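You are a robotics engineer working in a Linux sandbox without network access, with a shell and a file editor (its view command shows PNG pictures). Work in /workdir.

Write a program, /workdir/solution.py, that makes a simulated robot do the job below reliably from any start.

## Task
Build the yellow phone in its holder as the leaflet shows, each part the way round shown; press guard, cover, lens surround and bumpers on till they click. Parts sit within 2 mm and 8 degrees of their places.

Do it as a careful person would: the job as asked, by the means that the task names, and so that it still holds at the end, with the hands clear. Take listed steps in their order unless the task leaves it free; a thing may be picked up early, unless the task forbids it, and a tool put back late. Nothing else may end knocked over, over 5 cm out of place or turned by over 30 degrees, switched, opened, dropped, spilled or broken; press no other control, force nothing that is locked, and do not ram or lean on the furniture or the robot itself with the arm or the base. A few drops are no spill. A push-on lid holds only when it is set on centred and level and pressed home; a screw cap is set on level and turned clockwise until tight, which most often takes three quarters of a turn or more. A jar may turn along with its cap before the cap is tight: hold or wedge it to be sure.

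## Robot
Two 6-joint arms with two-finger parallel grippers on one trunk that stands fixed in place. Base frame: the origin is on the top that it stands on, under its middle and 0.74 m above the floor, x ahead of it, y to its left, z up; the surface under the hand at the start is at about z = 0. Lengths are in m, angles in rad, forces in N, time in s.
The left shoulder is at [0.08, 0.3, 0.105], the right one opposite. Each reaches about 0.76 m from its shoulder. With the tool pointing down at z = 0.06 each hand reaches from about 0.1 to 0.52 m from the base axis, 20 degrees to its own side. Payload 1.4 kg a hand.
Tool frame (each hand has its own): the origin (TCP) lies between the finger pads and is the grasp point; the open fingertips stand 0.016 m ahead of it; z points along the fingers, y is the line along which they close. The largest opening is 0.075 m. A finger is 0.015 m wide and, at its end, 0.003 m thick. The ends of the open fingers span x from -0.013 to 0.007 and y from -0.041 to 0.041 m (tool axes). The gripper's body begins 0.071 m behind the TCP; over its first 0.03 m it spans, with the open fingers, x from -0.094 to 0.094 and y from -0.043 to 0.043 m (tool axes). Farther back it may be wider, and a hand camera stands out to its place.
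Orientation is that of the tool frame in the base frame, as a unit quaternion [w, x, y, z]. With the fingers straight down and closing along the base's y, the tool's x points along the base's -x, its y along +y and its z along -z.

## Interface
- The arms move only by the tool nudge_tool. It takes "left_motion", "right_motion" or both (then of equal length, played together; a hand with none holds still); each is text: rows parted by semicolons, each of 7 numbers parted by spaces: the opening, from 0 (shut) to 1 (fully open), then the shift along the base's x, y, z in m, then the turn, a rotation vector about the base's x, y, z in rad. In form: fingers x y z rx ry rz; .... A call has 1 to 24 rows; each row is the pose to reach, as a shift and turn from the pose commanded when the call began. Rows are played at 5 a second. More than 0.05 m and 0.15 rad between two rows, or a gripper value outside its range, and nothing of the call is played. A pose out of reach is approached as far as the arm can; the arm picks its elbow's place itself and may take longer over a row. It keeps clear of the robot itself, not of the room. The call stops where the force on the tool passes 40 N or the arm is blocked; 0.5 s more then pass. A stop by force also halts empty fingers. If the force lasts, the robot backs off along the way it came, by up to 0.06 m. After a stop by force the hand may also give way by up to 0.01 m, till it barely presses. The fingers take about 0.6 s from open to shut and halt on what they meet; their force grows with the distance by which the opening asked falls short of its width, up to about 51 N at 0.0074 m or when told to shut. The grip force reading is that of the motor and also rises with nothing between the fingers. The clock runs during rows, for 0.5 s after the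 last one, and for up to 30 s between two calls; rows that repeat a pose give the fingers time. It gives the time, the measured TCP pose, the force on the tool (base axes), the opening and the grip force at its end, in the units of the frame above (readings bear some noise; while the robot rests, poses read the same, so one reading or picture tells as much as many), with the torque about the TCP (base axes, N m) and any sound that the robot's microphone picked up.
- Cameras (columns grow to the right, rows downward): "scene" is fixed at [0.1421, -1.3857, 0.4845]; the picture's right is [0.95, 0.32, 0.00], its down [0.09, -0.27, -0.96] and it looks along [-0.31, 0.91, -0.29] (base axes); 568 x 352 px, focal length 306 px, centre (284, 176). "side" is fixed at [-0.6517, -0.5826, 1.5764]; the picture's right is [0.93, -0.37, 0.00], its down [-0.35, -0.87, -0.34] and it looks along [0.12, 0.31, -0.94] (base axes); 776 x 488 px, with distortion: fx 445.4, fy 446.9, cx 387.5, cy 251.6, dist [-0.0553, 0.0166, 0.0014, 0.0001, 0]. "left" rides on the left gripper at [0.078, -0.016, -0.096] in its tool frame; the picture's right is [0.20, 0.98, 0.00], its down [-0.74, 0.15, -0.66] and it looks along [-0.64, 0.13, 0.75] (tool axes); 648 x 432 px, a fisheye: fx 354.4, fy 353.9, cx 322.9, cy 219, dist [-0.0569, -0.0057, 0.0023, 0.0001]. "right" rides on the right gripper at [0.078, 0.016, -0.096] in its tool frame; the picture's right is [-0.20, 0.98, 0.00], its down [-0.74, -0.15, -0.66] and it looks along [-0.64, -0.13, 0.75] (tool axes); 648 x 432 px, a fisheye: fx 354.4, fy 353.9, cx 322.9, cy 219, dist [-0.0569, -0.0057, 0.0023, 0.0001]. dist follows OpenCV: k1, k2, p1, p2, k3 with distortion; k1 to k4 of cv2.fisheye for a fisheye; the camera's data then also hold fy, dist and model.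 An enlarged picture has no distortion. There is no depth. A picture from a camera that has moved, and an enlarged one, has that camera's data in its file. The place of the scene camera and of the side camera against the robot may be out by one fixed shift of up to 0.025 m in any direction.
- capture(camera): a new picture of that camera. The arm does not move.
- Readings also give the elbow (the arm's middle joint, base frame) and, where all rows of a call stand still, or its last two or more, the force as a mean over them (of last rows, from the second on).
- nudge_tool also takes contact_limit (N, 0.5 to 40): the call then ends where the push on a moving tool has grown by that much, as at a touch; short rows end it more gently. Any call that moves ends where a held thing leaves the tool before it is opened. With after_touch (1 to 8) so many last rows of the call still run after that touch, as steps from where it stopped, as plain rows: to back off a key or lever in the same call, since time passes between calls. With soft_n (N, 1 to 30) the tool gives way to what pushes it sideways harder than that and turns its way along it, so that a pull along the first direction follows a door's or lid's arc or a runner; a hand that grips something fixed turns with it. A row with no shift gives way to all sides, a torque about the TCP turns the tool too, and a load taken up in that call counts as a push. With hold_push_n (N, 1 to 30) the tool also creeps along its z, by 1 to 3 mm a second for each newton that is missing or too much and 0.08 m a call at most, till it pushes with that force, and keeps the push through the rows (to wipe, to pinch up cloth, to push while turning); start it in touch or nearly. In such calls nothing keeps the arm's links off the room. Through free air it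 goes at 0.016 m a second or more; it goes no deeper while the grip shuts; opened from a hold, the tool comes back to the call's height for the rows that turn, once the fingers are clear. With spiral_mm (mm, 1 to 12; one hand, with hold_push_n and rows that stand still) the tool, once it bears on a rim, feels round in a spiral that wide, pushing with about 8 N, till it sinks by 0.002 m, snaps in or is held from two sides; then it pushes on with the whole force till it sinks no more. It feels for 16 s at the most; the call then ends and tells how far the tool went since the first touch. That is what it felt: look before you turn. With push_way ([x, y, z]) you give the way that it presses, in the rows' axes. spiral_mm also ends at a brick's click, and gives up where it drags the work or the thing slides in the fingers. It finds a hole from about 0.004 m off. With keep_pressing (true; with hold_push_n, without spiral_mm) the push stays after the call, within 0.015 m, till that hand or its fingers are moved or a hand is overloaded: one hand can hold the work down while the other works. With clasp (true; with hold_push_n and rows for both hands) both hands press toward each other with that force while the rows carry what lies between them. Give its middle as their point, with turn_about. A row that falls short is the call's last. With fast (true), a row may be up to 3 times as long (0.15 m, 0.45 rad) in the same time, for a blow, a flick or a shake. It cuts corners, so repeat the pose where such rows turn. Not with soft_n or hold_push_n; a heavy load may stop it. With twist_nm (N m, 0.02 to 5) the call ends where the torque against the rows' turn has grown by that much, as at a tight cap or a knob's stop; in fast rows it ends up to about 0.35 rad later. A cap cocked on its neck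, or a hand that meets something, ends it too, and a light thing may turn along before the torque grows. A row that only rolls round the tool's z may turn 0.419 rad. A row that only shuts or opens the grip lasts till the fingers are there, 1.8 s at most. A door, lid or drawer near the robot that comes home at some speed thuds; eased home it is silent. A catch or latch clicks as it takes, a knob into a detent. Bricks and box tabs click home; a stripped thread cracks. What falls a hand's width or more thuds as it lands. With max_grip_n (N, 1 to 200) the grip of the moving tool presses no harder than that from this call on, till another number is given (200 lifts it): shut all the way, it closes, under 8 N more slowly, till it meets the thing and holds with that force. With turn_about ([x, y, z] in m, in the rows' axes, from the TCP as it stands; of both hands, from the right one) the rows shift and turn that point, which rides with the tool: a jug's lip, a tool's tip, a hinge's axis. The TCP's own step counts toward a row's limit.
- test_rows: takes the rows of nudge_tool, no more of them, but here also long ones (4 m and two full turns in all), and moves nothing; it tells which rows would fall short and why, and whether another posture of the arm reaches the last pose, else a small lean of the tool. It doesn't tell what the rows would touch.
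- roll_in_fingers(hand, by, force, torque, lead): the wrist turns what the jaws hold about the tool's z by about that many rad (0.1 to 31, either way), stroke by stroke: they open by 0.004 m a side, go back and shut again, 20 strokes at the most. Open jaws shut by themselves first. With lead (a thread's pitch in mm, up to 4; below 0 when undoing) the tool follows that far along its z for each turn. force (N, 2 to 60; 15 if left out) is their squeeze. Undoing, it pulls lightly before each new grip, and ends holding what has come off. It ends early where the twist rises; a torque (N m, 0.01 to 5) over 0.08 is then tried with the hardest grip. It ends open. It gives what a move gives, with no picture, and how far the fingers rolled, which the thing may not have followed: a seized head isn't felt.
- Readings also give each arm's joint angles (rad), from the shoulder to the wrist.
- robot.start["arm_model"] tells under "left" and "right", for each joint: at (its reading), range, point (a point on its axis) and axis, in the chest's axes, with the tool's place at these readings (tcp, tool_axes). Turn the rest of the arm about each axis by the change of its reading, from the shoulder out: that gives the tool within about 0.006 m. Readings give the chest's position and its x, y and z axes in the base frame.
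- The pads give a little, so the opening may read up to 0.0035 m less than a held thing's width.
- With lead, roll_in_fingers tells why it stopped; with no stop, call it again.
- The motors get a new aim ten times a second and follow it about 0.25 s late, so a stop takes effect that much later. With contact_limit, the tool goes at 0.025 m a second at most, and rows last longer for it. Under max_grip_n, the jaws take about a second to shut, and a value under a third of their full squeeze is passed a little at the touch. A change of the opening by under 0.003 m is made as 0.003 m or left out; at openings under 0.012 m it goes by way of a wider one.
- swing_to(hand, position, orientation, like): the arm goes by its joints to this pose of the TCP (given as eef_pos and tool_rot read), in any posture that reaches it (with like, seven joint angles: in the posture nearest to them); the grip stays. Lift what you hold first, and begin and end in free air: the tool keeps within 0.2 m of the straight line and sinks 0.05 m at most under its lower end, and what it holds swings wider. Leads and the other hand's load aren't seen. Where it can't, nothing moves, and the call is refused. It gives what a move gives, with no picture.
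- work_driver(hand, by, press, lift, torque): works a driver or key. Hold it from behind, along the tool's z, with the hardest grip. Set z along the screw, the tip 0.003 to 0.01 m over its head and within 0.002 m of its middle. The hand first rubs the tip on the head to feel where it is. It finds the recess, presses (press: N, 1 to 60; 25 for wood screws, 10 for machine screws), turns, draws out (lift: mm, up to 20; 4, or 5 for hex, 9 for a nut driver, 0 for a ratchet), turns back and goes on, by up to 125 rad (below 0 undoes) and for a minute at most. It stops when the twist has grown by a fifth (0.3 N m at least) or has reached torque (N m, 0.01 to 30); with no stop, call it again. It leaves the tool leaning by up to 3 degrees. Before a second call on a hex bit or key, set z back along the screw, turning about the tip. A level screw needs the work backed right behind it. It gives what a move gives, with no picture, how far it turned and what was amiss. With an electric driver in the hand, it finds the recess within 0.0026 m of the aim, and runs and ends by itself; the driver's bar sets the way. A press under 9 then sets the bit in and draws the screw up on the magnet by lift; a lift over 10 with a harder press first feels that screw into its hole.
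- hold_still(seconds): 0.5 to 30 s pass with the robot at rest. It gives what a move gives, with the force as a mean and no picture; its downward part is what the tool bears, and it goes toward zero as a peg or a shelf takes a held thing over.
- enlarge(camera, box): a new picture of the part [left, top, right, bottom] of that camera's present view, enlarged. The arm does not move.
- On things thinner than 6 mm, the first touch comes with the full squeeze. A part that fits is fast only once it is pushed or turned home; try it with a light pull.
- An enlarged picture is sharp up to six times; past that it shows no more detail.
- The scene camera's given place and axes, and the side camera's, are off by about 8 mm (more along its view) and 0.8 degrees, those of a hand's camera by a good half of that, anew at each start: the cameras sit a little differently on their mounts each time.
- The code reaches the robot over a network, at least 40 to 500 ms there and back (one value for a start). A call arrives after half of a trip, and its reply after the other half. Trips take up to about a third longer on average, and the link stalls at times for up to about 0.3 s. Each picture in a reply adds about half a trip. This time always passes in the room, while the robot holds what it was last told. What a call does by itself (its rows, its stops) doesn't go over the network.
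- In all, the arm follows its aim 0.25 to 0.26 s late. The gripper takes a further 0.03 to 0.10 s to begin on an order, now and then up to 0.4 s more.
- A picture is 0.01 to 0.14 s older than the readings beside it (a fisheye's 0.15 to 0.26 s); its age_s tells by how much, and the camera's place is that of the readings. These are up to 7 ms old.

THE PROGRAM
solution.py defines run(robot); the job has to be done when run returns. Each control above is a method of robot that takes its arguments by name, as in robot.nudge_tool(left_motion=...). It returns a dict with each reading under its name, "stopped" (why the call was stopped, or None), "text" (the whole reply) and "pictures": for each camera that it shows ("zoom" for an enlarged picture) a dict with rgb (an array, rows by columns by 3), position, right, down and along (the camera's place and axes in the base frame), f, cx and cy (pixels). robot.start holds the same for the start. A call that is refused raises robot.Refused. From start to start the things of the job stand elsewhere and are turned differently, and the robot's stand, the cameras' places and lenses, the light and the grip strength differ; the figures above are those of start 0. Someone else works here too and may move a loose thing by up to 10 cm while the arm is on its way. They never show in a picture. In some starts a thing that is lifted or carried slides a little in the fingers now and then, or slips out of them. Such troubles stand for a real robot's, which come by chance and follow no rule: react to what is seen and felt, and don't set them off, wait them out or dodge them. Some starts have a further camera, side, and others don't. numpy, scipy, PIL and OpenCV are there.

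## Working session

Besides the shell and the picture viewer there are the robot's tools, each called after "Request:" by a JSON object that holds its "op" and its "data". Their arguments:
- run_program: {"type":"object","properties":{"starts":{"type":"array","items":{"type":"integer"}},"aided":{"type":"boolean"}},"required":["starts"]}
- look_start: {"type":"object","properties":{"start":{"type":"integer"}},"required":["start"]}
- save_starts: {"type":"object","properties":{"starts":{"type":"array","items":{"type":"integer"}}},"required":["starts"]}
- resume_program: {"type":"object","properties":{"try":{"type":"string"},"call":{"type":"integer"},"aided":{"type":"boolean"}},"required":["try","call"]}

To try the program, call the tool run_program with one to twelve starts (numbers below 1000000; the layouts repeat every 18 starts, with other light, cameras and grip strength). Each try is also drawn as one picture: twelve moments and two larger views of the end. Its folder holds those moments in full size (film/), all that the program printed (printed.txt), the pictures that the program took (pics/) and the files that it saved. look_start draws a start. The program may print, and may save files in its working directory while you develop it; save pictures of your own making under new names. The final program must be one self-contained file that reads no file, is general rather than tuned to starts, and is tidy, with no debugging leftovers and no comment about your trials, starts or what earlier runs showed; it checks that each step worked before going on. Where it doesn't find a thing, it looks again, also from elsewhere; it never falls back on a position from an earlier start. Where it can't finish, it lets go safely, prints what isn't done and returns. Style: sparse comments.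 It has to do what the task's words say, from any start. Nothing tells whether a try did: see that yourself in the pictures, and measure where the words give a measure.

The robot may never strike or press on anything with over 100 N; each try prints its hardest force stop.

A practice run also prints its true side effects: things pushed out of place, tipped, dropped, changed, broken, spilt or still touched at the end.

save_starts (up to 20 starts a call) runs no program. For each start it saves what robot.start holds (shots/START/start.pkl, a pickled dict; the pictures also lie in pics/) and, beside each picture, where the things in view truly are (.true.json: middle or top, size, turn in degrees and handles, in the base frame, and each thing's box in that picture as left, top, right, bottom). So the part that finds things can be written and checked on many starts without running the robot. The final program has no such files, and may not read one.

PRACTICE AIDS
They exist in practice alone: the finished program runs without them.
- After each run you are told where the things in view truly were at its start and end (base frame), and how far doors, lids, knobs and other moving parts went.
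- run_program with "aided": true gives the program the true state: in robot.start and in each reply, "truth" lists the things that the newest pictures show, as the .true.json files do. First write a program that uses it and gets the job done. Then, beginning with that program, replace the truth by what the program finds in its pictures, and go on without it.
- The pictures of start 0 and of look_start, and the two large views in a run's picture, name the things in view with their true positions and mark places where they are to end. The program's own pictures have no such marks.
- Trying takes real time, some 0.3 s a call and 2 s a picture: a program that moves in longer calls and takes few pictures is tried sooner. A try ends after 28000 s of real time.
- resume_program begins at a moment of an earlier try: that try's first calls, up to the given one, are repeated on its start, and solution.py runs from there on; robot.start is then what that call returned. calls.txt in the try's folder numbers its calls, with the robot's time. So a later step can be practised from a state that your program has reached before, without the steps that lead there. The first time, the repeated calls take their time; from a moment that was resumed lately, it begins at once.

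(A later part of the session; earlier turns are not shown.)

Request:
{"op": "run_program", "data": {"starts": [212,213,214,215,216,217,218,219,220,221,222,223]}}

```text
start 212: the program ran to its end; ended at 3096 s after 1372 calls; force stops 0; side effects: none; picture: runs/041_start212/film.png
truly, at the start (base frame, m): large camera module middle [0.398, 0.255, 0.004], turned 67.0 degrees; blue camera module middle [0.467, 0.218, 0.013], turned -49.0 degrees; selfie camera module middle [0.481, 0.011, 0.012], turned 93.0 degrees; black loudspeaker middle [0.5, -0.158, 0.008], turned -160.0 degrees; green port board middle [0.315, -0.18, 0.018], turned -90.0 degrees; green logic board middle [0.4, 0.125, 0.018], turned -90.0 degrees; orange-banded battery middle [0.415, -0.15, 0.013], turned -90.0 degrees; white board guard middle [0.4, 0.195, 0.018], turned -90.0 degrees; ribbed back cover middle [0.43, -0.01, 0.019], turned -90.0 degrees; silver lens surround middle [0.415, -0.225, 0.018], turned -90.0 degrees; orange corner bumper middle [0.268, 0.099, 0.012], turned -47.0 degrees; orange corner bumper middle [0.248, -0.281, 0.003], turned 94.0 degrees; orange corner bumper middle [0.269, -0.315, 0.003], turned -25.0 degrees; yellow polishing cloth middle [0.408, -0.439, 0.016], its own corners [[0.403, -0.442, 0.001], [0.362, -0.531, 0.002], [0.423, -0.547, 0.009], [0.488, -0.322, 0.003]], 36% lying open; purple screen cloth middle [0.417, 0.458, 0.014], its own corners [[0.31, 0.502, 0.009], [0.326, 0.479, 0.001], [0.496, 0.434, 0.001], [0.491, 0.54, 0.001]], 36% lying open; grey work board middle [0.37, -0.275, -0.156], turned -90.0 degrees
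truly, at the end (base frame, m): selfie camera module middle [0.343, 0.047, 0.016], turned 88.0 degrees; red earpiece middle [0.299, 0.047, 0.016], turned -90.0 degrees; vibration motor middle [0.3, -0.063, 0.016], turned 89.0 degrees; black loudspeaker middle [0.338, -0.064, 0.017], turned -90.0 degrees; green port board middle [0.319, -0.063, 0.015], turned -91.0 degrees; green logic board middle [0.32, 0.025, 0.015], turned -91.0 degrees; orange-banded battery middle [0.32, -0.02, 0.017], turned -91.0 degrees; white board guard middle [0.32, 0.024, 0.019], turned -90.0 degrees; ribbed back cover middle [0.32, -0.01, 0.024], turned -90.0 degrees; orange corner bumper middle [0.344, 0.05, 0.028], turned 58.0 degrees; orange corner bumper middle [0.343, -0.07, 0.028], turned -83.0 degrees; orange corner bumper middle [0.297, 0.05, 0.028], turned -127.0 degrees; orange corner bumper middle [0.296, -0.07, 0.028], turned 110.0 degrees; yellow polishing cloth middle [0.408, -0.439, 0.016], its own corners [[0.403, -0.442, 0.001], [0.362, -0.531, 0.002], [0.423, -0.547, 0.009], [0.488, -0.322, 0.003]], 36% lying open; purple screen cloth middle [0.417, 0.458, 0.014], its own corners [[0.31, 0.502, 0.009], [0.326, 0.479, 0.001], [0.496, 0.434, 0.001], [0.491, 0.54, 0.001]], 36% lying open; grey work board middle [0.37, -0.275, -0.156], turned -90.0 degrees
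cover: it slipped out of the fingers
lens surround: it slipped out of the fingers

start 213: the program ran to its end; ended at 2228 s after 1072 calls; force stops 0; side effects: none; picture: runs/041_start213/film.png
truly, at the start (base frame, m): large camera module middle [0.512, 0.241, 0.013], turned 150.0 degrees; blue camera module middle [0.378, 0.345, 0.006], turned -7.0 degrees; selfie camera module middle [0.501, 0.321, 0.012], turned 63.0 degrees; black loudspeaker middle [0.436, -0.078, 0.013], turned -162.0 degrees; green port board middle [0.365, -0.08, 0.018], turned -90.0 degrees; green logic board middle [0.45, 0.225, 0.018], turned -90.0 degrees; orange-banded battery middle [0.522, -0.054, 0.013], turned -167.0 degrees; white board guard middle [0.45, 0.295, 0.018], turned -90.0 degrees; ribbed back cover middle [0.48, 0.09, 0.019], turned -90.0 degrees; silver lens surround middle [0.465, -0.125, 0.018], turned -90.0 degrees; orange corner bumper middle [0.293, 0.102, 0.012], turned -60.0 degrees; orange corner bumper middle [0.321, -0.036, 0.012], turned -117.0 degrees; orange corner bumper middle [0.321, -0.19, 0.003], turned 115.0 degrees; yellow polishing cloth middle [0.458, -0.339, 0.016], its own corners [[0.453, -0.342, 0.001], [0.412, -0.431, 0.002], [0.473, -0.447, 0.009], [0.538, -0.222, 0.003]], 36% lying open; yellow phone frame middle [0.37, 0.09, 0.016], turned -90.0 degrees; blue work board middle [0.38, 0.09, 0.009], turned -90.0 degrees
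truly, at the end (base frame, m): large camera module middle [0.377, 0.147, 0.017], turned -179.0 degrees; red earpiece middle [0.347, 0.147, 0.016], turned -89.0 degrees; vibration motor middle [0.351, 0.036, 0.016], turned 90.0 degrees; black loudspeaker middle [0.39, 0.036, 0.017], turned -89.0 degrees; green port board middle [0.371, 0.036, 0.015], turned -89.0 degrees; green logic board middle [0.37, 0.124, 0.015], turned -89.0 degrees; orange-banded battery middle [0.371, 0.08, 0.017], turned -89.0 degrees; white board guard middle [0.37, 0.124, 0.019], turned -89.0 degrees; ribbed back cover middle [0.37, 0.09, 0.024], turned -89.0 degrees; silver lens surround middle [0.369, 0.147, 0.027], turned -89.0 degrees; orange corner bumper middle [0.393, 0.15, 0.028], turned 98.0 degrees; orange corner bumper middle [0.346, 0.15, 0.028], turned 35.0 degrees; orange corner bumper middle [0.394, 0.03, 0.028], turned -53.0 degrees; orange corner bumper middle [0.347, 0.03, 0.028], turned -97.0 degrees; yellow polishing cloth middle [0.458, -0.339, 0.016], its own corners [[0.453, -0.342, 0.001], [0.412, -0.431, 0.002], [0.473, -0.447, 0.009], [0.538, -0.222, 0.003]], 36% lying open; purple screen cloth middle [0.467, 0.558, 0.014], its own corners [[0.36, 0.602, 0.009], [0.376, 0.579, 0.001], [0.546, 0.534, 0.001], [0.541, 0.64, 0.001]], 36% lying open

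start 214: the program ran to its end; ended at 2873 s after 1236 calls; force stops 0; side effects: none; picture: runs/041_start214/film.png
truly, at the start (base frame, m): large camera module middle [0.544, -0.142, 0.01], turned -59.0 degrees; blue camera module middle [0.562, -0.109, 0.004], turned 168.0 degrees; selfie camera module middle [0.514, 0.109, 0.012], turned 18.0 degrees; vibration motor middle [0.296, -0.212, 0.012], turned -147.0 degrees; black loudspeaker middle [0.414, -0.301, 0.013], turned 48.0 degrees; green port board middle [0.365, -0.28, 0.018], turned -90.0 degrees; green logic board middle [0.45, 0.025, 0.018], turned -90.0 degrees; orange-banded battery middle [0.496, -0.272, 0.013], turned 180.0 degrees; white board guard middle [0.45, 0.095, 0.018], turned -90.0 degrees; ribbed back cover middle [0.48, -0.11, 0.019], turned -90.0 degrees; silver lens surround middle [0.465, -0.325, 0.018], turned -90.0 degrees; orange corner bumper middle [0.235, -0.261, 0.012], turned -32.0 degrees; orange corner bumper middle [0.261, -0.234, 0.012], turned -132.0 degrees; purple screen cloth middle [0.467, 0.358, 0.014], its own corners [[0.36, 0.402, 0.009], [0.376, 0.379, 0.001], [0.546, 0.334, 0.001], [0.541, 0.44, 0.001]], 36% lying open; yellow phone frame middle [0.37, -0.11, 0.016], turned -90.0 degrees; blue work board middle [0.38, -0.11, 0.009], turned -90.0 degrees
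truly, at the end (base frame, m): large camera module middle [0.377, -0.053, 0.017], turned 0.0 degrees; blue camera module middle [0.361, -0.053, 0.017], turned -90.0 degrees; vibration motor middle [0.352, -0.164, 0.016], turned -90.0 degrees; green port board middle [0.371, -0.164, 0.015], turned -91.0 degrees; green logic board middle [0.371, -0.075, 0.015], turned -90.0 degrees; orange-banded battery middle [0.37, -0.121, 0.017], turned -90.0 degrees; white board guard middle [0.37, -0.075, 0.019], turned -91.0 degrees; ribbed back cover middle [0.37, -0.11, 0.024], turned -90.0 degrees; orange corner bumper middle [0.347, -0.17, 0.028], turned -136.0 degrees; orange corner bumper middle [0.394, -0.17, 0.028], turned -105.0 degrees; orange corner bumper middle [0.347, -0.05, 0.028], turned 33.0 degrees; orange corner bumper middle [0.394, -0.05, 0.028], turned -96.0 degrees; purple screen cloth middle [0.467, 0.358, 0.014], its own corners [[0.36, 0.402, 0.009], [0.376, 0.379, 0.001], [0.546, 0.334, 0.001], [0.541, 0.44, 0.001]], 36% lying open; yellow polishing cloth middle [0.458, -0.539, 0.016], its own corners [[0.453, -0.542, 0.001], [0.412, -0.631, 0.002], [0.473, -0.647, 0.009], [0.538, -0.422, 0.003]], 36% lying open; blue pressure bar middle [0.355, -0.573, -0.151], turned -90.0 degrees; grey work board middle [0.42, -0.375, -0.156], turned -90.0 degrees
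battery: it slipped out of the fingers
cover: the fingers did not get hold of the cover

start 215: the program ran to its end; ended at 2251 s after 1080 calls; force stops 0; side effects: none; picture: runs/041_start215/film.png
truly, at the start (base frame, m): large camera module middle [0.503, 0.192, 0.013], turned 60.0 degrees; blue camera module middle [0.454, 0.369, 0.004], turned -12.0 degrees; selfie camera module middle [0.514, 0.32, 0.012], turned -2.0 degrees; black loudspeaker middle [0.414, -0.091, 0.013], turned 29.0 degrees; green port board middle [0.365, -0.08, 0.018], turned -90.0 degrees; green logic board middle [0.45, 0.225, 0.018], turned -90.0 degrees; orange-banded battery middle [0.504, -0.061, 0.013], turned -95.0 degrees; white board guard middle [0.45, 0.295, 0.018], turned -90.0 degrees; ribbed back cover middle [0.48, 0.09, 0.019], turned -90.0 degrees; silver lens surround middle [0.465, -0.125, 0.018], turned -90.0 degrees; orange corner bumper middle [0.255, -0.175, 0.003], turned -14.0 degrees; yellow polishing cloth middle [0.458, -0.339, 0.016], its own corners [[0.453, -0.342, 0.001], [0.412, -0.431, 0.002], [0.473, -0.447, 0.009], [0.538, -0.222, 0.003]], 36% lying open; yellow phone frame middle [0.37, 0.09, 0.016], turned -90.0 degrees; blue work board middle [0.38, 0.09, 0.009], turned -90.0 degrees; purple screen cloth middle [0.467, 0.558, 0.014], its own corners [[0.36, 0.602, 0.009], [0.376, 0.579, 0.001], [0.546, 0.534, 0.001], [0.541, 0.64, 0.001]], 36% lying open; phone building leaflet middle [0.675, 0.083, 0.133], turned -91.0 degrees
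truly, at the end (base frame, m): large camera module middle [0.377, 0.147, 0.017], turned 90.0 degrees; red earpiece middle [0.348, 0.147, 0.016], turned 90.0 degrees; vibration motor middle [0.352, 0.037, 0.016], turned 90.0 degrees; black loudspeaker middle [0.39, 0.037, 0.017], turned 90.0 degrees; green port board middle [0.371, 0.037, 0.015], turned -90.0 degrees; green logic board middle [0.371, 0.125, 0.015], turned -90.0 degrees; orange-banded battery middle [0.371, 0.08, 0.017], turned -90.0 degrees; white board guard middle [0.37, 0.125, 0.019], turned -90.0 degrees; ribbed back cover middle [0.37, 0.09, 0.024], turned -90.0 degrees; silver lens surround middle [0.37, 0.147, 0.027], turned -90.0 degrees; orange corner bumper middle [0.394, 0.15, 0.028], turned -133.0 degrees; orange corner bumper middle [0.394, 0.03, 0.028], turned 179.0 degrees; orange corner bumper middle [0.347, 0.03, 0.028], turned 106.0 degrees; yellow polishing cloth middle [0.458, -0.339, 0.016], its own corners [[0.453, -0.342, 0.001], [0.412, -0.431, 0.002], [0.473, -0.447, 0.009], [0.538, -0.222, 0.003]], 36% lying open; purple screen cloth middle [0.467, 0.558, 0.014], its own corners [[0.36, 0.602, 0.009], [0.376, 0.579, 0.001], [0.546, 0.534, 0.001], [0.541, 0.64, 0.001]], 36% lying open; yellow phone frame middle [0.37, 0.09, 0.016], turned -90.0 degrees

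start 216: the program ran to its end; ended at 2806 s after 1265 calls; force stops 0; side effects: none; picture: runs/041_start216/film.png
truly, at the start (base frame, m): large camera module middle [0.479, 0.233, 0.013], turned 152.0 degrees; blue camera module middle [0.427, 0.002, 0.013], turned 84.0 degrees; selfie camera module middle [0.53, 0.277, 0.003], turned -36.0 degrees; red earpiece middle [0.319, 0.161, 0.012], turned 174.0 degrees; vibration motor middle [0.291, 0.067, 0.012], turned -114.0 degrees; black loudspeaker middle [0.534, -0.156, 0.013], turned -79.0 degrees; green port board middle [0.365, -0.18, 0.018], turned -90.0 degrees; green logic board middle [0.45, 0.125, 0.018], turned -90.0 degrees; orange-banded battery middle [0.432, -0.13, 0.013], turned 103.0 degrees; white board guard middle [0.45, 0.195, 0.018], turned -90.0 degrees; ribbed back cover middle [0.48, -0.01, 0.019], turned -90.0 degrees; silver lens surround middle [0.465, -0.225, 0.018], turned -90.0 degrees; orange corner bumper middle [0.257, -0.075, 0.012], turned 71.0 degrees; orange corner bumper middle [0.245, -0.223, 0.012], turned 120.0 degrees; orange corner bumper middle [0.238, -0.299, 0.003], turned -180.0 degrees; yellow polishing cloth middle [0.458, -0.439, 0.016], its own corners [[0.453, -0.442, 0.001], [0.412, -0.531, 0.002], [0.473, -0.547, 0.009], [0.538, -0.322, 0.003]], 36% lying open
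truly, at the end (base frame, m): large camera module middle [0.377, 0.046, 0.017], turned -179.0 degrees; blue camera module middle [0.361, 0.047, 0.017], turned 1.0 degrees; red earpiece middle [0.347, 0.046, 0.016], turned 90.0 degrees; vibration motor middle [0.352, -0.064, 0.016], turned -89.0 degrees; black loudspeaker middle [0.39, -0.064, 0.017], turned 91.0 degrees; green port board middle [0.371, -0.065, 0.015], turned -89.0 degrees; green logic board middle [0.37, 0.024, 0.015], turned -89.0 degrees; orange-banded battery middle [0.37, -0.021, 0.017], turned -89.0 degrees; white board guard middle [0.37, 0.024, 0.019], turned -89.0 degrees; ribbed back cover middle [0.37, -0.01, 0.024], turned -89.0 degrees; silver lens surround middle [0.369, 0.047, 0.027], turned 91.0 degrees; orange corner bumper middle [0.395, -0.07, 0.028], turned 123.0 degrees; orange corner bumper middle [0.346, 0.049, 0.028], turned -177.0 degrees; orange corner bumper middle [0.347, -0.071, 0.028], turned -121.0 degrees; yellow polishing cloth middle [0.458, -0.439, 0.016], its own corners [[0.453, -0.442, 0.001], [0.412, -0.531, 0.002], [0.473, -0.547, 0.009], [0.538, -0.322, 0.003]], 36% lying open; purple screen cloth middle [0.467, 0.458, 0.014], its own corners [[0.36, 0.502, 0.009], [0.376, 0.479, 0.001], [0.546, 0.434, 0.001], [0.541, 0.54, 0.001]], 36% lying open

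start 217: the program ran to its end; ended at 3033 s after 1258 calls; force stops 0; side effects: none; picture: runs/041_start217/film.png
truly, at the start (base frame, m): large camera module middle [0.4, 0.332, 0.004], turned -129.0 degrees; blue camera module middle [0.272, 0.146, 0.013], turned -177.0 degrees; selfie camera module middle [0.282, 0.287, 0.012], turned -56.0 degrees; black loudspeaker middle [0.28, -0.092, 0.013], turned 127.0 degrees; green port board middle [0.265, -0.13, 0.018], turned -90.0 degrees; green logic board middle [0.35, 0.175, 0.018], turned -90.0 degrees; orange-banded battery middle [0.405, -0.108, 0.013], turned 104.0 degrees; white board guard middle [0.35, 0.245, 0.018], turned -90.0 degrees; ribbed back cover middle [0.38, 0.04, 0.019], turned -90.0 degrees; silver lens surround middle [0.365, -0.175, 0.018], turned -90.0 degrees; yellow polishing cloth middle [0.358, -0.389, 0.016], its own corners [[0.353, -0.392, 0.001], [0.312, -0.481, 0.002], [0.373, -0.497, 0.009], [0.438, -0.272, 0.003]], 36% lying open; purple screen cloth middle [0.367, 0.508, 0.014], its own corners [[0.26, 0.552, 0.009], [0.276, 0.529, 0.001], [0.446, 0.484, 0.001], [0.441, 0.59, 0.001]], 36% lying open; grey work board middle [0.32, -0.225, -0.156], turned -90.0 degrees; blue work board middle [0.28, 0.04, 0.009], turned -90.0 degrees; yellow phone frame middle [0.27, 0.04, 0.016], turned -90.0 degrees; phone building leaflet middle [0.555, 0.034, 0.133], turned -90.0 degrees
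truly, at the end (base frame, m): blue camera module middle [0.261, 0.098, 0.017], turned -180.0 degrees; red earpiece middle [0.248, 0.098, 0.016], turned 90.0 degrees; vibration motor middle [0.251, -0.013, 0.016], turned -90.0 degrees; black loudspeaker middle [0.289, -0.013, 0.017], turned 90.0 degrees; green port board middle [0.27, -0.013, 0.015], turned -90.0 degrees; green logic board middle [0.271, 0.075, 0.015], turned -90.0 degrees; orange-banded battery middle [0.271, 0.03, 0.017], turned -90.0 degrees; white board guard middle [0.27, 0.075, 0.019], turned 90.0 degrees; ribbed back cover middle [0.27, 0.04, 0.024], turned -90.0 degrees; orange corner bumper middle [0.294, 0.1, 0.028], turned 66.0 degrees; orange corner bumper middle [0.246, -0.02, 0.028], turned 15.0 degrees; orange corner bumper middle [0.293, -0.02, 0.028], turned 104.0 degrees; orange corner bumper middle [0.247, 0.1, 0.028], turned -115.0 degrees; yellow polishing cloth middle [0.358, -0.389, 0.016], its own corners [[0.353, -0.392, 0.001], [0.312, -0.481, 0.002], [0.373, -0.497, 0.009], [0.438, -0.272, 0.003]], 36% lying open; purple screen cloth middle [0.367, 0.508, 0.014], its own corners [[0.26, 0.552, 0.009], [0.276, 0.529, 0.001], [0.446, 0.484, 0.001], [0.441, 0.59, 0.001]], 36% lying open; blue pressure bar middle [0.255, -0.478, -0.151], turned -90.0 degrees
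blue camera: the blue camera is not as it was
guard: it slipped out of the fingers
guard: the guard is not as it was
bumper: the right hand did not get to [-152. -289.    3.]

start 218: the program ran to its end; ended at 2446 s after 1084 calls; force stops 0; side effects: none; picture: runs/041_start218/film.png
truly, at the start (base frame, m): large camera module middle [0.538, 0.107, 0.013], turned -72.0 degrees; blue camera module middle [0.442, 0.282, 0.004], turned -109.0 degrees; selfie camera module middle [0.417, 0.133, 0.012], turned -47.0 degrees; black loudspeaker middle [0.365, -0.125, 0.013], turned -90.0 degrees; green port board middle [0.365, -0.18, 0.018], turned -90.0 degrees; green logic board middle [0.45, 0.125, 0.018], turned -90.0 degrees; orange-banded battery middle [0.445, -0.144, 0.013], turned 111.0 degrees; white board guard middle [0.45, 0.195, 0.018], turned -90.0 degrees; ribbed back cover middle [0.48, -0.01, 0.019], turned -90.0 degrees; silver lens surround middle [0.465, -0.225, 0.018], turned -90.0 degrees; orange corner bumper middle [0.329, 0.14, 0.012], turned 42.0 degrees; orange corner bumper middle [0.252, -0.298, 0.003], turned 143.0 degrees; orange corner bumper middle [0.288, -0.143, 0.012], turned 71.0 degrees; yellow polishing cloth middle [0.458, -0.439, 0.016], its own corners [[0.453, -0.442, 0.001], [0.412, -0.531, 0.002], [0.473, -0.547, 0.009], [0.538, -0.322, 0.003]], 36% lying open; purple screen cloth middle [0.467, 0.458, 0.014], its own corners [[0.36, 0.502, 0.009], [0.376, 0.479, 0.001], [0.546, 0.434, 0.001], [0.541, 0.54, 0.001]], 36% lying open; grey work board middle [0.42, -0.275, -0.156], turned -90.0 degrees
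truly, at the end (base frame, m): large camera module middle [0.377, 0.047, 0.017], turned -180.0 degrees; selfie camera module middle [0.392, 0.047, 0.016], turned 1.0 degrees; red earpiece middle [0.347, 0.047, 0.016], turned -89.0 degrees; vibration motor middle [0.352, -0.064, 0.016], turned -89.0 degrees; black loudspeaker middle [0.39, -0.064, 0.017], turned -89.0 degrees; green port board middle [0.371, -0.064, 0.015], turned -89.0 degrees; green logic board middle [0.37, 0.024, 0.015], turned -89.0 degrees; orange-banded battery middle [0.371, -0.021, 0.017], turned -89.0 degrees; white board guard middle [0.37, 0.024, 0.019], turned -89.0 degrees; ribbed back cover middle [0.37, -0.01, 0.024], turned -89.0 degrees; silver lens surround middle [0.369, 0.047, 0.027], turned -90.0 degrees; orange corner bumper middle [0.393, 0.05, 0.028], turned 84.0 degrees; orange corner bumper middle [0.394, -0.07, 0.028], turned -79.0 degrees; orange corner bumper middle [0.347, -0.07, 0.028], turned 6.0 degrees; orange corner bumper middle [0.346, 0.05, 0.028], turned 165.0 degrees; yellow polishing cloth middle [0.458, -0.439, 0.016], its own corners [[0.453, -0.442, 0.001], [0.412, -0.531, 0.002], [0.473, -0.547, 0.009], [0.538, -0.322, 0.003]], 36% lying open
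loudspeaker: it slipped out of the fingers
battery: it slipped out of the fingers
lens surround: it slipped out of the fingers

start 219: the program ran to its end; ended at 2300 s after 1059 calls; force stops 0; side effects: none; picture: runs/041_start219/film.png
truly, at the start (base frame, m): large camera module middle [0.36, 0.065, 0.013], turned -90.0 degrees; blue camera module middle [0.464, 0.228, 0.004], turned 72.0 degrees; selfie camera module middle [0.505, 0.081, 0.012], turned 88.0 degrees; vibration motor middle [0.335, 0.04, 0.012], turned 90.0 degrees; black loudspeaker middle [0.525, -0.153, 0.013], turned -158.0 degrees; green port board middle [0.365, -0.23, 0.018], turned -90.0 degrees; green logic board middle [0.45, 0.075, 0.018], turned -90.0 degrees; orange-banded battery middle [0.465, -0.2, 0.013], turned -90.0 degrees; white board guard middle [0.45, 0.145, 0.018], turned -90.0 degrees; ribbed back cover middle [0.48, -0.06, 0.019], turned -90.0 degrees; silver lens surround middle [0.465, -0.275, 0.018], turned -90.0 degrees; orange corner bumper middle [0.331, -0.227, 0.012], turned 164.0 degrees; orange corner bumper middle [0.268, -0.319, 0.003], turned 122.0 degrees; orange corner bumper middle [0.306, -0.36, 0.003], turned 13.0 degrees; purple screen cloth middle [0.467, 0.408, 0.014], its own corners [[0.36, 0.452, 0.009], [0.376, 0.429, 0.001], [0.546, 0.384, 0.001], [0.541, 0.49, 0.001]], 36% lying open; yellow polishing cloth middle [0.458, -0.489, 0.016], its own corners [[0.453, -0.492, 0.001], [0.412, -0.581, 0.002], [0.473, -0.597, 0.009], [0.538, -0.372, 0.003]], 36% lying open
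truly, at the end (base frame, m): large camera module middle [0.376, -0.003, 0.017], turned -179.0 degrees; selfie camera module middle [0.391, -0.003, 0.016], turned 91.0 degrees; red earpiece middle [0.347, -0.004, 0.016], turned -89.0 degrees; vibration motor middle [0.352, -0.114, 0.016], turned 90.0 degrees; black loudspeaker middle [0.39, -0.114, 0.017], turned -89.0 degrees; green port board middle [0.371, -0.114, 0.015], turned -89.0 degrees; green logic board middle [0.369, -0.026, 0.015], turned -89.0 degrees; orange-banded battery middle [0.371, -0.071, 0.017], turned -89.0 degrees; white board guard middle [0.37, -0.026, 0.019], turned -88.0 degrees; ribbed back cover middle [0.37, -0.06, 0.024], turned -90.0 degrees; orange corner bumper middle [0.393, 0.0, 0.028], turned -37.0 degrees; orange corner bumper middle [0.394, -0.12, 0.028], turned 173.0 degrees; orange corner bumper middle [0.347, -0.12, 0.028], turned -72.0 degrees; yellow polishing cloth middle [0.458, -0.489, 0.016], its own corners [[0.453, -0.492, 0.001], [0.412, -0.581, 0.002], [0.473, -0.597, 0.009], [0.538, -0.372, 0.003]], 36% lying open; purple screen cloth middle [0.467, 0.408, 0.014], its own corners [[0.36, 0.452, 0.009], [0.376, 0.429, 0.001], [0.546, 0.384, 0.001], [0.541, 0.49, 0.001]], 36% lying open; blue pressure bar middle [0.355, -0.578, -0.151], turned -90.0 degrees
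port board: it slipped out of the fingers
bumper: the fingers did not get hold of the bumper

start 220: the program ran to its end; ended at 2003 s after 975 calls; force stops 0; side effects: none; picture: runs/041_start220/film.png
truly, at the start (base frame, m): large camera module middle [0.449, 0.305, 0.004], turned -44.0 degrees; blue camera module middle [0.404, 0.347, 0.004], turned -132.0 degrees; selfie camera module middle [0.503, 0.114, 0.003], turned -163.0 degrees; red earpiece middle [0.275, 0.21, 0.012], turned -16.0 degrees; black loudspeaker middle [0.302, -0.083, 0.013], turned 175.0 degrees; green port board middle [0.315, -0.13, 0.018], turned -90.0 degrees; green logic board middle [0.4, 0.175, 0.018], turned -90.0 degrees; orange-banded battery middle [0.469, -0.08, 0.013], turned 163.0 degrees; white board guard middle [0.4, 0.245, 0.018], turned -90.0 degrees; ribbed back cover middle [0.43, 0.04, 0.019], turned -90.0 degrees; silver lens surround middle [0.415, -0.175, 0.018], turned -90.0 degrees; orange corner bumper middle [0.228, -0.094, 0.012], turned -47.0 degrees; yellow polishing cloth middle [0.408, -0.389, 0.016], its own corners [[0.403, -0.392, 0.001], [0.362, -0.481, 0.002], [0.423, -0.497, 0.009], [0.488, -0.272, 0.003]], 36% lying open; purple screen cloth middle [0.417, 0.508, 0.014], its own corners [[0.31, 0.552, 0.009], [0.326, 0.529, 0.001], [0.496, 0.484, 0.001], [0.491, 0.59, 0.001]], 36% lying open; yellow phone frame middle [0.32, 0.04, 0.016], turned -90.0 degrees; blue work board middle [0.33, 0.04, 0.009], turned -90.0 degrees
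truly, at the end (base frame, m): selfie camera module middle [0.343, 0.097, 0.016], turned -179.0 degrees; red earpiece middle [0.298, 0.098, 0.016], turned -90.0 degrees; vibration motor middle [0.301, -0.013, 0.016], turned 90.0 degrees; black loudspeaker middle [0.339, -0.013, 0.017], turned -90.0 degrees; green port board middle [0.32, -0.014, 0.015], turned -90.0 degrees; green logic board middle [0.32, 0.075, 0.015], turned -90.0 degrees; orange-banded battery middle [0.321, 0.03, 0.017], turned -90.0 degrees; white board guard middle [0.32, 0.075, 0.019], turned -89.0 degrees; ribbed back cover middle [0.32, 0.04, 0.024], turned -90.0 degrees; silver lens surround middle [0.32, 0.097, 0.027], turned -90.0 degrees; orange corner bumper middle [0.297, 0.1, 0.028], turned 64.0 degrees; orange corner bumper middle [0.343, -0.02, 0.028], turned -14.0 degrees; orange corner bumper middle [0.296, -0.02, 0.028], turned 81.0 degrees; orange corner bumper middle [0.344, 0.1, 0.028], turned -80.0 degrees; yellow polishing cloth middle [0.408, -0.389, 0.016], its own corners [[0.403, -0.392, 0.001], [0.362, -0.481, 0.002], [0.423, -0.497, 0.009], [0.488, -0.272, 0.003]], 36% lying open; purple screen cloth middle [0.417, 0.508, 0.014], its own corners [[0.31, 0.552, 0.009], [0.326, 0.529, 0.001], [0.496, 0.484, 0.001], [0.491, 0.59, 0.001]], 36% lying open

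start 221: the program ran to its end; ended at 2763 s after 1284 calls; force stops 0; side effects: none; picture: runs/041_start221/film.png
truly, at the start (base frame, m): large camera module middle [0.426, 0.083, 0.013], turned -142.0 degrees; blue camera module middle [0.488, 0.162, 0.013], turned 93.0 degrees; selfie camera module middle [0.441, 0.234, 0.012], turned 107.0 degrees; vibration motor middle [0.291, 0.087, 0.012], turned -156.0 degrees; green port board middle [0.365, -0.18, 0.018], turned -90.0 degrees; green logic board middle [0.45, 0.125, 0.018], turned -90.0 degrees; orange-banded battery middle [0.416, -0.165, 0.013], turned -84.0 degrees; white board guard middle [0.45, 0.195, 0.018], turned -90.0 degrees; ribbed back cover middle [0.48, -0.01, 0.019], turned -90.0 degrees; silver lens surround middle [0.465, -0.225, 0.018], turned -90.0 degrees; orange corner bumper middle [0.321, 0.14, 0.012], turned -48.0 degrees; orange corner bumper middle [0.277, -0.274, 0.003], turned -162.0 degrees; orange corner bumper middle [0.307, -0.144, 0.012], turned 16.0 degrees; yellow polishing cloth middle [0.458, -0.439, 0.016], its own corners [[0.453, -0.442, 0.001], [0.412, -0.531, 0.002], [0.473, -0.547, 0.009], [0.538, -0.322, 0.003]], 36% lying open; purple screen cloth middle [0.467, 0.458, 0.014], its own corners [[0.36, 0.502, 0.009], [0.376, 0.479, 0.001], [0.546, 0.434, 0.001], [0.541, 0.54, 0.001]], 36% lying open; grey work board middle [0.42, -0.275, -0.156], turned -90.0 degrees
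truly, at the end (base frame, m): large camera module middle [0.378, 0.048, 0.017], turned 89.0 degrees; blue camera module middle [0.362, 0.047, 0.017], turned -91.0 degrees; red earpiece middle [0.349, 0.048, 0.016], turned -90.0 degrees; vibration motor middle [0.35, -0.063, 0.016], turned -90.0 degrees; black loudspeaker middle [0.388, -0.063, 0.017], turned -90.0 degrees; green port board middle [0.37, -0.063, 0.015], turned -91.0 degrees; green logic board middle [0.371, 0.025, 0.015], turned -90.0 degrees; orange-banded battery middle [0.37, -0.02, 0.017], turned -90.0 degrees; white board guard middle [0.37, 0.025, 0.019], turned -91.0 degrees; ribbed back cover middle [0.37, -0.01, 0.024], turned -91.0 degrees; orange corner bumper middle [0.394, 0.05, 0.028], turned 54.0 degrees; orange corner bumper middle [0.346, -0.07, 0.028], turned -146.0 degrees; orange corner bumper middle [0.347, 0.05, 0.028], turned 149.0 degrees; orange corner bumper middle [0.393, -0.07, 0.028], turned -121.0 degrees; yellow polishing cloth middle [0.458, -0.439, 0.016], its own corners [[0.453, -0.442, 0.001], [0.412, -0.531, 0.002], [0.473, -0.547, 0.009], [0.538, -0.322, 0.003]], 36% lying open; purple screen cloth middle [0.467, 0.458, 0.014], its own corners [[0.36, 0.502, 0.009], [0.376, 0.479, 0.001], [0.546, 0.434, 0.001], [0.541, 0.54, 0.001]], 36% lying open
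bumper: the bumper did not go home

start 222: the program ran to its end; ended at 3011 s after 1228 calls; force stops 0; side effects: none; picture: runs/041_start222/film.png
truly, at the start (base frame, m): large camera module middle [0.569, 0.222, 0.004], turned 28.0 degrees; blue camera module middle [0.42, 0.248, 0.006], turned -152.0 degrees; selfie camera module middle [0.404, 0.085, 0.012], turned -110.0 degrees; black loudspeaker middle [0.527, -0.118, 0.013], turned 109.0 degrees; green port board middle [0.365, -0.18, 0.018], turned -90.0 degrees; green logic board middle [0.45, 0.125, 0.018], turned -90.0 degrees; orange-banded battery middle [0.436, -0.157, 0.013], turned 29.0 degrees; white board guard middle [0.45, 0.195, 0.018], turned -90.0 degrees; ribbed back cover middle [0.48, -0.01, 0.019], turned -90.0 degrees; silver lens surround middle [0.465, -0.225, 0.018], turned -90.0 degrees; orange corner bumper middle [0.25, -0.25, 0.012], turned 106.0 degrees; yellow polishing cloth middle [0.458, -0.439, 0.016], its own corners [[0.453, -0.442, 0.001], [0.412, -0.531, 0.002], [0.473, -0.547, 0.009], [0.538, -0.322, 0.003]], 36% lying open; purple screen cloth middle [0.467, 0.458, 0.014], its own corners [[0.36, 0.502, 0.009], [0.376, 0.479, 0.001], [0.546, 0.434, 0.001], [0.541, 0.54, 0.001]], 36% lying open; grey work board middle [0.42, -0.275, -0.156], turned -90.0 degrees; yellow phone frame middle [0.37, -0.01, 0.016], turned -90.0 degrees; blue work board middle [0.38, -0.01, 0.009], turned -90.0 degrees
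truly, at the end (base frame, m): large camera module middle [0.378, 0.047, 0.017], turned -90.0 degrees; selfie camera module middle [0.393, 0.047, 0.016], turned 180.0 degrees; red earpiece middle [0.348, 0.048, 0.016], turned 90.0 degrees; black loudspeaker middle [0.389, -0.063, 0.017], turned 90.0 degrees; green port board middle [0.37, -0.063, 0.015], turned -90.0 degrees; green logic board middle [0.371, 0.025, 0.015], turned -90.0 degrees; orange-banded battery middle [0.37, -0.02, 0.017], turned -90.0 degrees; white board guard middle [0.37, 0.024, 0.019], turned -90.0 degrees; ribbed back cover middle [0.37, -0.01, 0.024], turned -91.0 degrees; orange corner bumper middle [0.394, 0.05, 0.028], turned 74.0 degrees; orange corner bumper middle [0.393, -0.07, 0.028], turned -56.0 degrees; orange corner bumper middle [0.346, -0.07, 0.028], turned 87.0 degrees; yellow polishing cloth middle [0.458, -0.439, 0.016], its own corners [[0.453, -0.442, 0.001], [0.412, -0.531, 0.002], [0.473, -0.547, 0.009], [0.538, -0.322, 0.003]], 36% lying open; purple screen cloth middle [0.467, 0.458, 0.014], its own corners [[0.36, 0.502, 0.009], [0.376, 0.479, 0.001], [0.546, 0.434, 0.001], [0.541, 0.54, 0.001]], 36% lying open; blue pressure bar middle [0.355, -0.473, -0.151], turned -90.0 degrees; blue pressure bar middle [0.355, -0.528, -0.151], turned -90.0 degrees
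bumper: the bumper did not go home

start 223: the program ran to its end; ended at 2082 s after 1042 calls; force stops 0; side effects: none; picture: runs/041_start223/film.png
truly, at the start (base frame, m): large camera module middle [0.457, 0.186, 0.013], turned 172.0 degrees; blue camera module middle [0.507, 0.209, 0.013], turned 171.0 degrees; selfie camera module middle [0.434, 0.091, 0.012], turned -7.0 degrees; vibration motor middle [0.291, 0.072, 0.012], turned -98.0 degrees; black loudspeaker middle [0.411, -0.102, 0.013], turned 129.0 degrees; green port board middle [0.365, -0.08, 0.018], turned -90.0 degrees; green logic board middle [0.45, 0.225, 0.018], turned -90.0 degrees; orange-banded battery middle [0.465, -0.05, 0.013], turned -90.0 degrees; white board guard middle [0.45, 0.295, 0.018], turned -90.0 degrees; ribbed back cover middle [0.48, 0.09, 0.019], turned -90.0 degrees; silver lens surround middle [0.465, -0.125, 0.018], turned -90.0 degrees; orange corner bumper middle [0.327, -0.071, 0.012], turned 14.0 degrees; orange corner bumper middle [0.311, -0.113, 0.012], turned -95.0 degrees; orange corner bumper middle [0.312, -0.24, 0.003], turned -75.0 degrees; yellow polishing cloth middle [0.458, -0.339, 0.016], its own corners [[0.453, -0.342, 0.001], [0.412, -0.431, 0.002], [0.473, -0.447, 0.009], [0.538, -0.222, 0.003]], 36% lying open; yellow phone frame middle [0.37, 0.09, 0.016], turned -90.0 degrees
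truly, at the end (base frame, m): large camera module middle [0.378, 0.148, 0.017], turned 180.0 degrees; blue camera module middle [0.362, 0.147, 0.017], turned 0.0 degrees; selfie camera module middle [0.393, 0.147, 0.016], turned -90.0 degrees; red earpiece middle [0.349, 0.148, 0.016], turned 90.0 degrees; vibration motor middle [0.352, 0.037, 0.016], turned -90.0 degrees; black loudspeaker middle [0.39, 0.037, 0.017], turned -90.0 degrees; green port board middle [0.371, 0.037, 0.015], turned -90.0 degrees; green logic board middle [0.371, 0.125, 0.015], turned -90.0 degrees; orange-banded battery middle [0.371, 0.08, 0.017], turned -90.0 degrees; white board guard middle [0.37, 0.125, 0.019], turned -89.0 degrees; ribbed back cover middle [0.37, 0.09, 0.024], turned -90.0 degrees; orange corner bumper middle [0.394, 0.15, 0.028], turned -17.0 degrees; orange corner bumper middle [0.394, 0.03, 0.028], turned 93.0 degrees; orange corner bumper middle [0.347, 0.15, 0.028], turned -133.0 degrees; orange corner bumper middle [0.347, 0.03, 0.028], turned -91.0 degrees; yellow polishing cloth middle [0.458, -0.339, 0.016], its own corners [[0.453, -0.342, 0.001], [0.412, -0.431, 0.002], [0.473, -0.447, 0.009], [0.538, -0.222, 0.003]], 36% lying open
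lens surround: the lens surround is not as it was
```

```bash
cd /workdir; python3 dev/p.py 041 x | cut -c1-420; ls runs/041_start212 runs/041_start212/film | head -40
```

```text
## 041_start212
294 blue l f c0.9 t0/0 w12 g h-1.0 m1.4 m2.1 m0.3 m1.1 down10.6/4.7/0.5 m1.0 down10.6/4.7/-1.0 m0.9 down10.6/4.7/-0.3 m0.5 down10.6/4.7/-0.1 d3.0 L(0.4 0.1 -0.1 t0 y-0) P0:0.1 i i s i
1936 cover r f c3.5 t8/8 w59 g g h-0.8 BROKEN !!slipped i i ss i i i SHOVE i
2262 surrou l f c1.5 t0/0 w19 g g g g h-1.0 BROKEN !!slipped i i s i i
2955 bumper r f c1.2 t0/0 w10 g BROKEN h-2.6 SLIDE1.4/0 m1.0 m0.4 down4.5/2.8/0.1 m0.6 down4.5/2.8/-0.3 m0.3 down4.5/2.8/-0.4 d0.1 L(0.2 0.0 1.4 t1 y-0) SNAP P0:0.0 3096 END real 2270 s, cpu 325 s, 459 MB
## 041_start213
2071 bumper r f c1.3 t0/0 w10 g h-3.0 m1.6 m0.8 down4.5/2.8/-0.0 m0.7 down4.5/2.8/0.1 m0.6 down4.5/2.8/-0.4 m0.8 down4.5/2.8/0.1 m0.9 down4.5/2.8/0.2 m0.5 down4.5/2.8/-0.5 d0.0 L(0.1 0.0 1.3 t1 y-0) SNAP P0:0.0 2228 END real 1730 s, cpu 214 s, 286 MB
## 041_start214
1815 batter r f c1.4 t0/0 w60 g h-0.7 BROKEN !!slipped i
1984 cover r f c2.5 t0/0 w59 g h-59.4 !!the fingers did not get hold of the cover i
2692 bumper r f c1.5 t0/0 w10 g g h-2.8 m1.0 SLIDE2.6/2 m1.1 down4.5/2.8/0.8 m0.9 down4.5/2.8/-0.3 m0.6 down4.5/2.8/0.2 m1.0 down4.5/2.8/-0.5 m0.8 down4.5/2.8/0.8 m0.3 down4.5/2.8/-0.1 d0.2 L(0.2 -0.8 0.9 t1 y-0) SNAP P0:0.0 2873 END real 2069 s, cpu 260 s, 385 MB
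## 041_start215
2153 bumper r f c1.7 t0/0 w10 g h-2.7 m0.8 m0.7 down4.5/2.8/-0.6 m0.4 down4.5/2.8/-0.3 d0.0 L(0.2 -0.5 0.9 t1 y-0) SNAP P0:0.0 2251 END real 1685 s, cpu 207 s, 372 MB
## 041_start216
1541 batter r f c3.7 t0/0 w55 g g g g h-0.8 m2.1 m0.4 m0.3 down12.4/5.4/1.1 m0.5 down12.4/5.4/0.2 m0.6 down12.4/5.5/0.3 m0.6 down12.4/5.4/-1.0 m0.5 down12.4/5.6/-2.4 d4.7 JAMMED L(-0.6 0.6 0.7 t1 y-0) P0:0.0 i
2625 bumper r f c1.4 t0/0 w10 g g BROKEN h-2.7 m2.9 m0.6 down4.5/2.8/-0.1 m0.7 down4.5/2.8/-0.5 m0.5 down4.5/2.8/-0.0 m0.8 down4.5/2.8/-0.0 m1.2 down4.5/2.8/0.8 m0.5 down4.5/2.8/-0.4 d0.0 L(-0.1 -0.1 1.2 t1 y-0) SNAP P0:0.0 2806 END real 2025 s, cpu 238 s, 377 MB
## 041_start217
313 blue l f c0.9 t0/0 w12 !!the blue camera is not as it was i
1374 guard l f c2.9 t8/8 w28 g h-0.9 BROKEN !!slipped i i i
1434 guard r f c3.7 t1/4 w28 !!the guard is not as it was i i i
2861 bumper r f c4.8 t16/16 w10 B*3R !!the right hand did not get to [-152. -289.    3.] BROKEN(R) BROKEN(R) i
2883 bumper r f c6.0 t24/24 w10 g BROKEN h-2.7 m2.8 m0.5 down4.5/2.8/-0.5 m0.7 down4.5/2.8/0.6 m0.5 down4.5/2.8/0.0 m0.6 down4.5/2.8/-0.1 d0.0 L(-0.0 0.3 1.5 t1 y-0) SNAP P0:0.0 3033 END real 2084 s, cpu 249 s, 388 MB
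## 041_start218
993 loudsp r f c4.2 t0/0 w16 g h-0.6 m1.9 BROKEN !!slipped i i i L(0.6 0.1 -0.2 t3 y1) P0:-1.2 L(0.3 0.1 0.1 t2 y0) P4:-1.0 i
1396 batter r f c3.7 t0/0 w55 g h-0.6 BROKEN !!slipped i
1447 batter r f c3.7 t0/0 w55 g h-0.6 m1.3 m0.6 m0.5 down12.4/5.6/0.5 m0.2 down12.4/5.7/-2.3 d5.1 JAMMED L(0.1 0.9 -0.0 t0 y0) P0:-0.1 i
1683 surrou r r c1.1 t0/0 w19 g h-0.9 BROKEN !!slipped i i s i
2297 bumper r f c1.2 t0/0 w10 g h-2.6 m0.9 m1.0 down4.5/2.8/-0.9 m1.1 down4.5/2.8/-0.8 m0.8 down4.5/2.8/-0.8 m0.4 down4.5/2.8/-0.2 d0.0 L(-0.1 -0.1 1.1 t1 y-0) SNAP P0:0.0 2446 END real 1819 s, cpu 229 s, 385 MB
## 041_start219
802 port r f c4.5 t0/0 w16 g h-0.9 BROKEN !!slipped i
1694 bumper r f c1.4 t8/8 w10 g h-10.4 !!the fingers did not get hold of the bumper i
2116 bumper r f c1.2 t0/0 w10 g BROKEN h-2.3 m1.5 m1.6 down4.5/2.8/0.0 m0.6 down4.5/2.8/-0.5 m0.7 down4.5/2.8/-0.0 m1.1 down4.5/2.8/0.2 m0.9 down4.5/2.8/0.6 m1.0 down4.5/2.8/-0.4 m0.5 down4.5/2.8/-0.0 d0.0 L(-0.0 0.3 1.0 t1 y-0) SNAP P0:0.0 2300 END real 1757 s, cpu 211 s, 284 MB
## 041_start220
1917 bumper r f c2.1 t0/0 w10 g BROKEN h-2.7 m2.3 m0.3 down4.5/2.8/-0.7 d0.0 L(-0.2 -0.4 1.3 t1 y-0) SNAP P0:0.0 2003 END real 1562 s, cpu 199 s, 372 MB
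## 041_start221
1814 bumper r f c1.5 t0/0 w10 g BROKEN h-2.6 m1.4 m1.3 m0.7 m0.4 m0.6 down5.9/2.8/0.0 m0.7 down5.9/2.8/-0.3 m1.2 down5.9/2.8/-0.6 m1.1 down5.9/2.8/-1.3 m0.4 down5.9/2.8/1.0 d1.1 L(-4.2 0.6 1.6 t2 y0) STRAY STRAY P0:0.0 L(-0.3 0.3 1.0 t2 y-0) !!the bumper did not go home i
2574 bumper r f c1.2 t0/0 w10 g h-2.8 m1.3 m1.2 down4.5/2.8/-0.1 m1.2 down4.5/2.8/0.3 m1.0 down4.5/2.8/0.4 m0.9 down4.5/2.8/0.7 m0.8 down4.5/2.8/-0.7 m0.7 down4.5/2.8/0.3 m1.3 down4.5/2.8/1.0 d0.0 L(0.2 0.2 1.4 t1 y-0) SNAP P0:0.0 2763 END real 2007 s, cpu 250 s, 335 MB
## 041_start222
851 earpie l f c5.6 t0/0 w10 g h-0.9 m1.2 m0.6 m0.4 m0.3 down12.4/7.8/0.0 d7.0 L(-0.3 -0.1 0.2 t6 y-0) P0:-0.2 L(0.0 -0.2 -0.2 t1 y0) P4:-0.2 i
2395 bumper l f c2.2 t0/0 w10 g g BROKEN h-2.4 m1.2 m1.3 m0.8 m0.3 m1.5 down5.9/2.8/0.9 m0.3 down5.9/2.8/0.4 d0.1 L(0.3 0.1 1.0 t1 y0) !!the bumper did not go home i
2872 bumper r f c2.1 t0/0 w10 g g BROKEN h-1.9 m2.1 m0.4 down4.5/2.8/-0.3 m0.4 down4.5/2.8/0.3 m0.5 down4.5/2.8/0.4 d0.0 L(0.2 -0.1 1.1 t1 y-0) SNAP P0:0.0 3011 END real 2050 s, cpu 252 s, 375 MB
## 041_start223
1401 surrou r f c3.9 t39/39 w34 !!the lens surround is not as it was i
1936 bumper r f c1.6 t8/8 w10 g h-2.8 SLIDE1.6/1 m2.6 m0.4 down4.5/2.8/-0.4 m0.6 down4.5/2.8/-0.3 m0.6 down4.5/2.8/-0.2 m0.2 down4.5/2.8/0.1 d0.0 L(0.1 -0.2 1.1 t1 y-0) SNAP P0:0.0 2082 END real 1662 s, cpu 220 s, 376 MB
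runs/041_start212:
calls.txt
film
film.png
log.pkl
pics
printed.txt
solution.py
trace.txt

runs/041_start212/film:
00_0s.png
01_80s.png
02_130s.png
03_300s.png
04_467s.png
05_803s.png
06_993s.png
07_1356s.png
08_1669s.png
09_2292s.png
10_2678s.png
11_3096s.png
```

```bash
cd /workdir; grep -n -B14 -A22 'did not go home' runs/041_start222/trace.txt | grep -v '^\S*-\.' | cut -c1-200; python3 dev/p.py 041_start222 | tail -7 | cut -c1-300; python3 dev/p.py 041_start221 | tail -8 | cut -c1-300
```

```text
1615-  rig 1.00 57 [-0.33 -0.22  0.05] [ 0.06 -0.03 -0.11] sd [0.31 0.25 0.49]
1616-  in hand bumper [-23.7  59.8  30.9] t0 y-150 w102 sh0.54 su0.60 [-0.36  0.01 -0.13] [-0.01  0.07 -0.  ]
1617-  [pic 189 in hand]
1618-  miss [ 0.1   0.23 -0.44] [0.03 0.1  0.24]
1619-  down 5.9/2.8/0.4
1620-  drop 0.05075178534119473 mouth 2
1625-  rig 1.00 80 [ 0.77 -0.07  0.81] [-0.   -0.04 -0.  ] sd [0.26 0.21 0.49]
1626-  left bumper [-23.3  60.1  28.7] t1 y-150 w-107 sh-0.82 su0.21 [0.27 0.07 0.97] [-0.86  0.67  0.01]
1627-  [pic 190 left]
1628:!!! the bumper did not go home
1631-  rig 0.99 158 [0.76 0.6  0.15] [ 0.1   0.02 -0.16] sd [0.18 0.36 0.88]
1632-  inspect bumper [-16.3  94.   11.9] t0 y-6 w260 sh0.71 su0.81
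1633-  [pic 191 inspect]
1634-  even 0.97 facing 0.92
1635-===== bumper left final cost 1.6 hold [4.78 0.   1.28] tilts 8.00000000039546 7.999999999357328 10.45 20.45 [-23.6  60.   24.7]
1639-  rig 0.81 347 [-0.26 -1.27  0.58] [-0.18 -0.08 -0.02] sd [0.05 0.1  0.13]
1640-  track bumper [-16.9  94.2  12. ] t0 y-6 w200 sh0.62 su0.70 [-0.61  0.15 -0.  ] [-0.   -0.    0.13]
1641-  [pic 192 track]
1645-  rig 0.76 314 [ 0.21  0.32 -0.02] [-0.1  -0.09  0.1 ] sd [0.04 0.11 0.12]
1646-  track bumper [-16.9  94.2  12. ] t0 y-6 w223 sh0.61 su0.75 [ 0.    0.03 -0.  ] [-0.   -0.    0.01]
1647-  [pic 193 track]
1973 surrou r r c1.1 t0/0 w34 g g g h-1.1 SLIDE1.4/1 i
2060 surrou l f c1.9 t0/0 w19 g h-0.9 SLIDE1.1/5 m0.9 m0.8 down4.5/2.8/0.1 m1.1 down4.5/2.8/-0.2 m0.9 down4.5/2.8/-1.1 m0.6 down4.5/2.8/-0.5 m0.9 down4.5/2.8/1.1 m0.5 down4.5/2.8/-0.4 d0.0 L(1.0 -0.2 0.8 t0 y0) SNAP P0:0.0 i
2261 bumper l f c1.3 t8/8 w10 g h-2.6 m2.3 m0.3 m0.2 down5.9/2.8/-0.4 d0.0 L(0.8 -0.4 1.1 t1 y-0) SNAP P0:0.0 i
2395 bumper l f c2.2 t0/0 w10 g g BROKEN h-2.4 m1.2 m1.3 m0.8 m0.3 m1.5 down5.9/2.8/0.9 m0.3 down5.9/2.8/0.4 d0.1 L(0.3 0.1 1.0 t1 y0) !!the bumper did not go home i
2571 bumper l f c1.6 t8/8 w10 g BROKEN h-4.2 m0.5 m0.3 m0.3 down5.9/2.8/0.4 d1.3 L(0.3 0.1 1.0 t1 y-0) SNAP P0:0.0 i
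2709 bumper r f c1.2 t0/0 w10 g BROKEN h-2.7 m1.3 m0.4 down4.5/2.8/-0.2 m0.7 down4.5/2.8/0.3 m0.6 down4.5/2.8/-0.8 m0.4 down4.5/2.8/0.6 d0.0 L(-0.2 -0.0 1.1 t1 y-0) SNAP P0:0.0 i
2872 bumper r f c2.1 t0/0 w10 g g BROKEN h-1.9 m2.1 m0.4 down4.5/2.8/-0.3 m0.4 down4.5/2.8/0.3 m0.5 down4.5/2.8/0.4 d0.0 L(0.2 -0.1 1.1 t1 y-0) SNAP P0:0.0 3011 END real 2050 s, cpu 252 s, 375 MB
1572 surrou r f c1.7 t16/16 w19 g g h-1.1 m1.4 m0.6 down5.1/2.8/2.0 m0.3 down5.1/2.8/-0.5 d0.8 L(0.4 -0.4 1.1 t1 y0) SNAP P0:0.0 i
1701 bumper l f c1.3 t8/8 w10 g h-2.8 m1.4 m1.1 m0.3 m0.3 down5.9/2.8/-0.4 d0.0 L(0.7 0.5 0.7 t1 y0) SNAP P0:0.0 i
1814 bumper r f c1.5 t0/0 w10 g BROKEN h-2.6 m1.4 m1.3 m0.7 m0.4 m0.6 down5.9/2.8/0.0 m0.7 down5.9/2.8/-0.3 m1.2 down5.9/2.8/-0.6 m1.1 down5.9/2.8/-1.3 m0.4 down5.9/2.8/1.0 d1.1 L(-4.2 0.6 1.6 t2 y0) STRAY STRAY P0:0.0 L(-0.3 0.3 1.0 t2 y-0) !!the bumper did not go home i
2052 bumper r r c8.2 t30/47 w10 g g g g h-2.6 i i
2198 bumper r r c5.8 t30/47 w10 g BROKEN h-2.6 i
2276 bumper l f c1.2 t0/0 w10 g BROKEN h-2.8 SLIDE0.5/6 m1.0 m0.7 m0.7 m1.3 m0.3 down5.9/2.8/-0.2 d0.0 L(0.5 0.4 1.2 t0 y0) SNAP P0:0.0 i
2443 bumper r f c2.8 t8/8 w10 g g BROKEN h-1.9 m1.6 m0.5 down4.5/2.8/-0.2 m0.3 down4.5/2.8/-0.5 d0.0 L(0.2 -0.2 1.5 t1 y-0) SNAP P0:0.0 i
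2574 bumper r f c1.2 t0/0 w10 g h-2.8 m1.3 m1.2 down4.5/2.8/-0.1 m1.2 down4.5/2.8/0.3 m1.0 down4.5/2.8/0.4 m0.9 down4.5/2.8/0.7 m0.8 down4.5/2.8/-0.7 m0.7 down4.5/2.8/0.3 m1.3 down4.5/2.8/1.0 d0.0 L(0.2 0.2 1.4 t1 y-0) SNAP P0:0.0 2763 END real 2007 s, cpu 250 s, 335 MB
```

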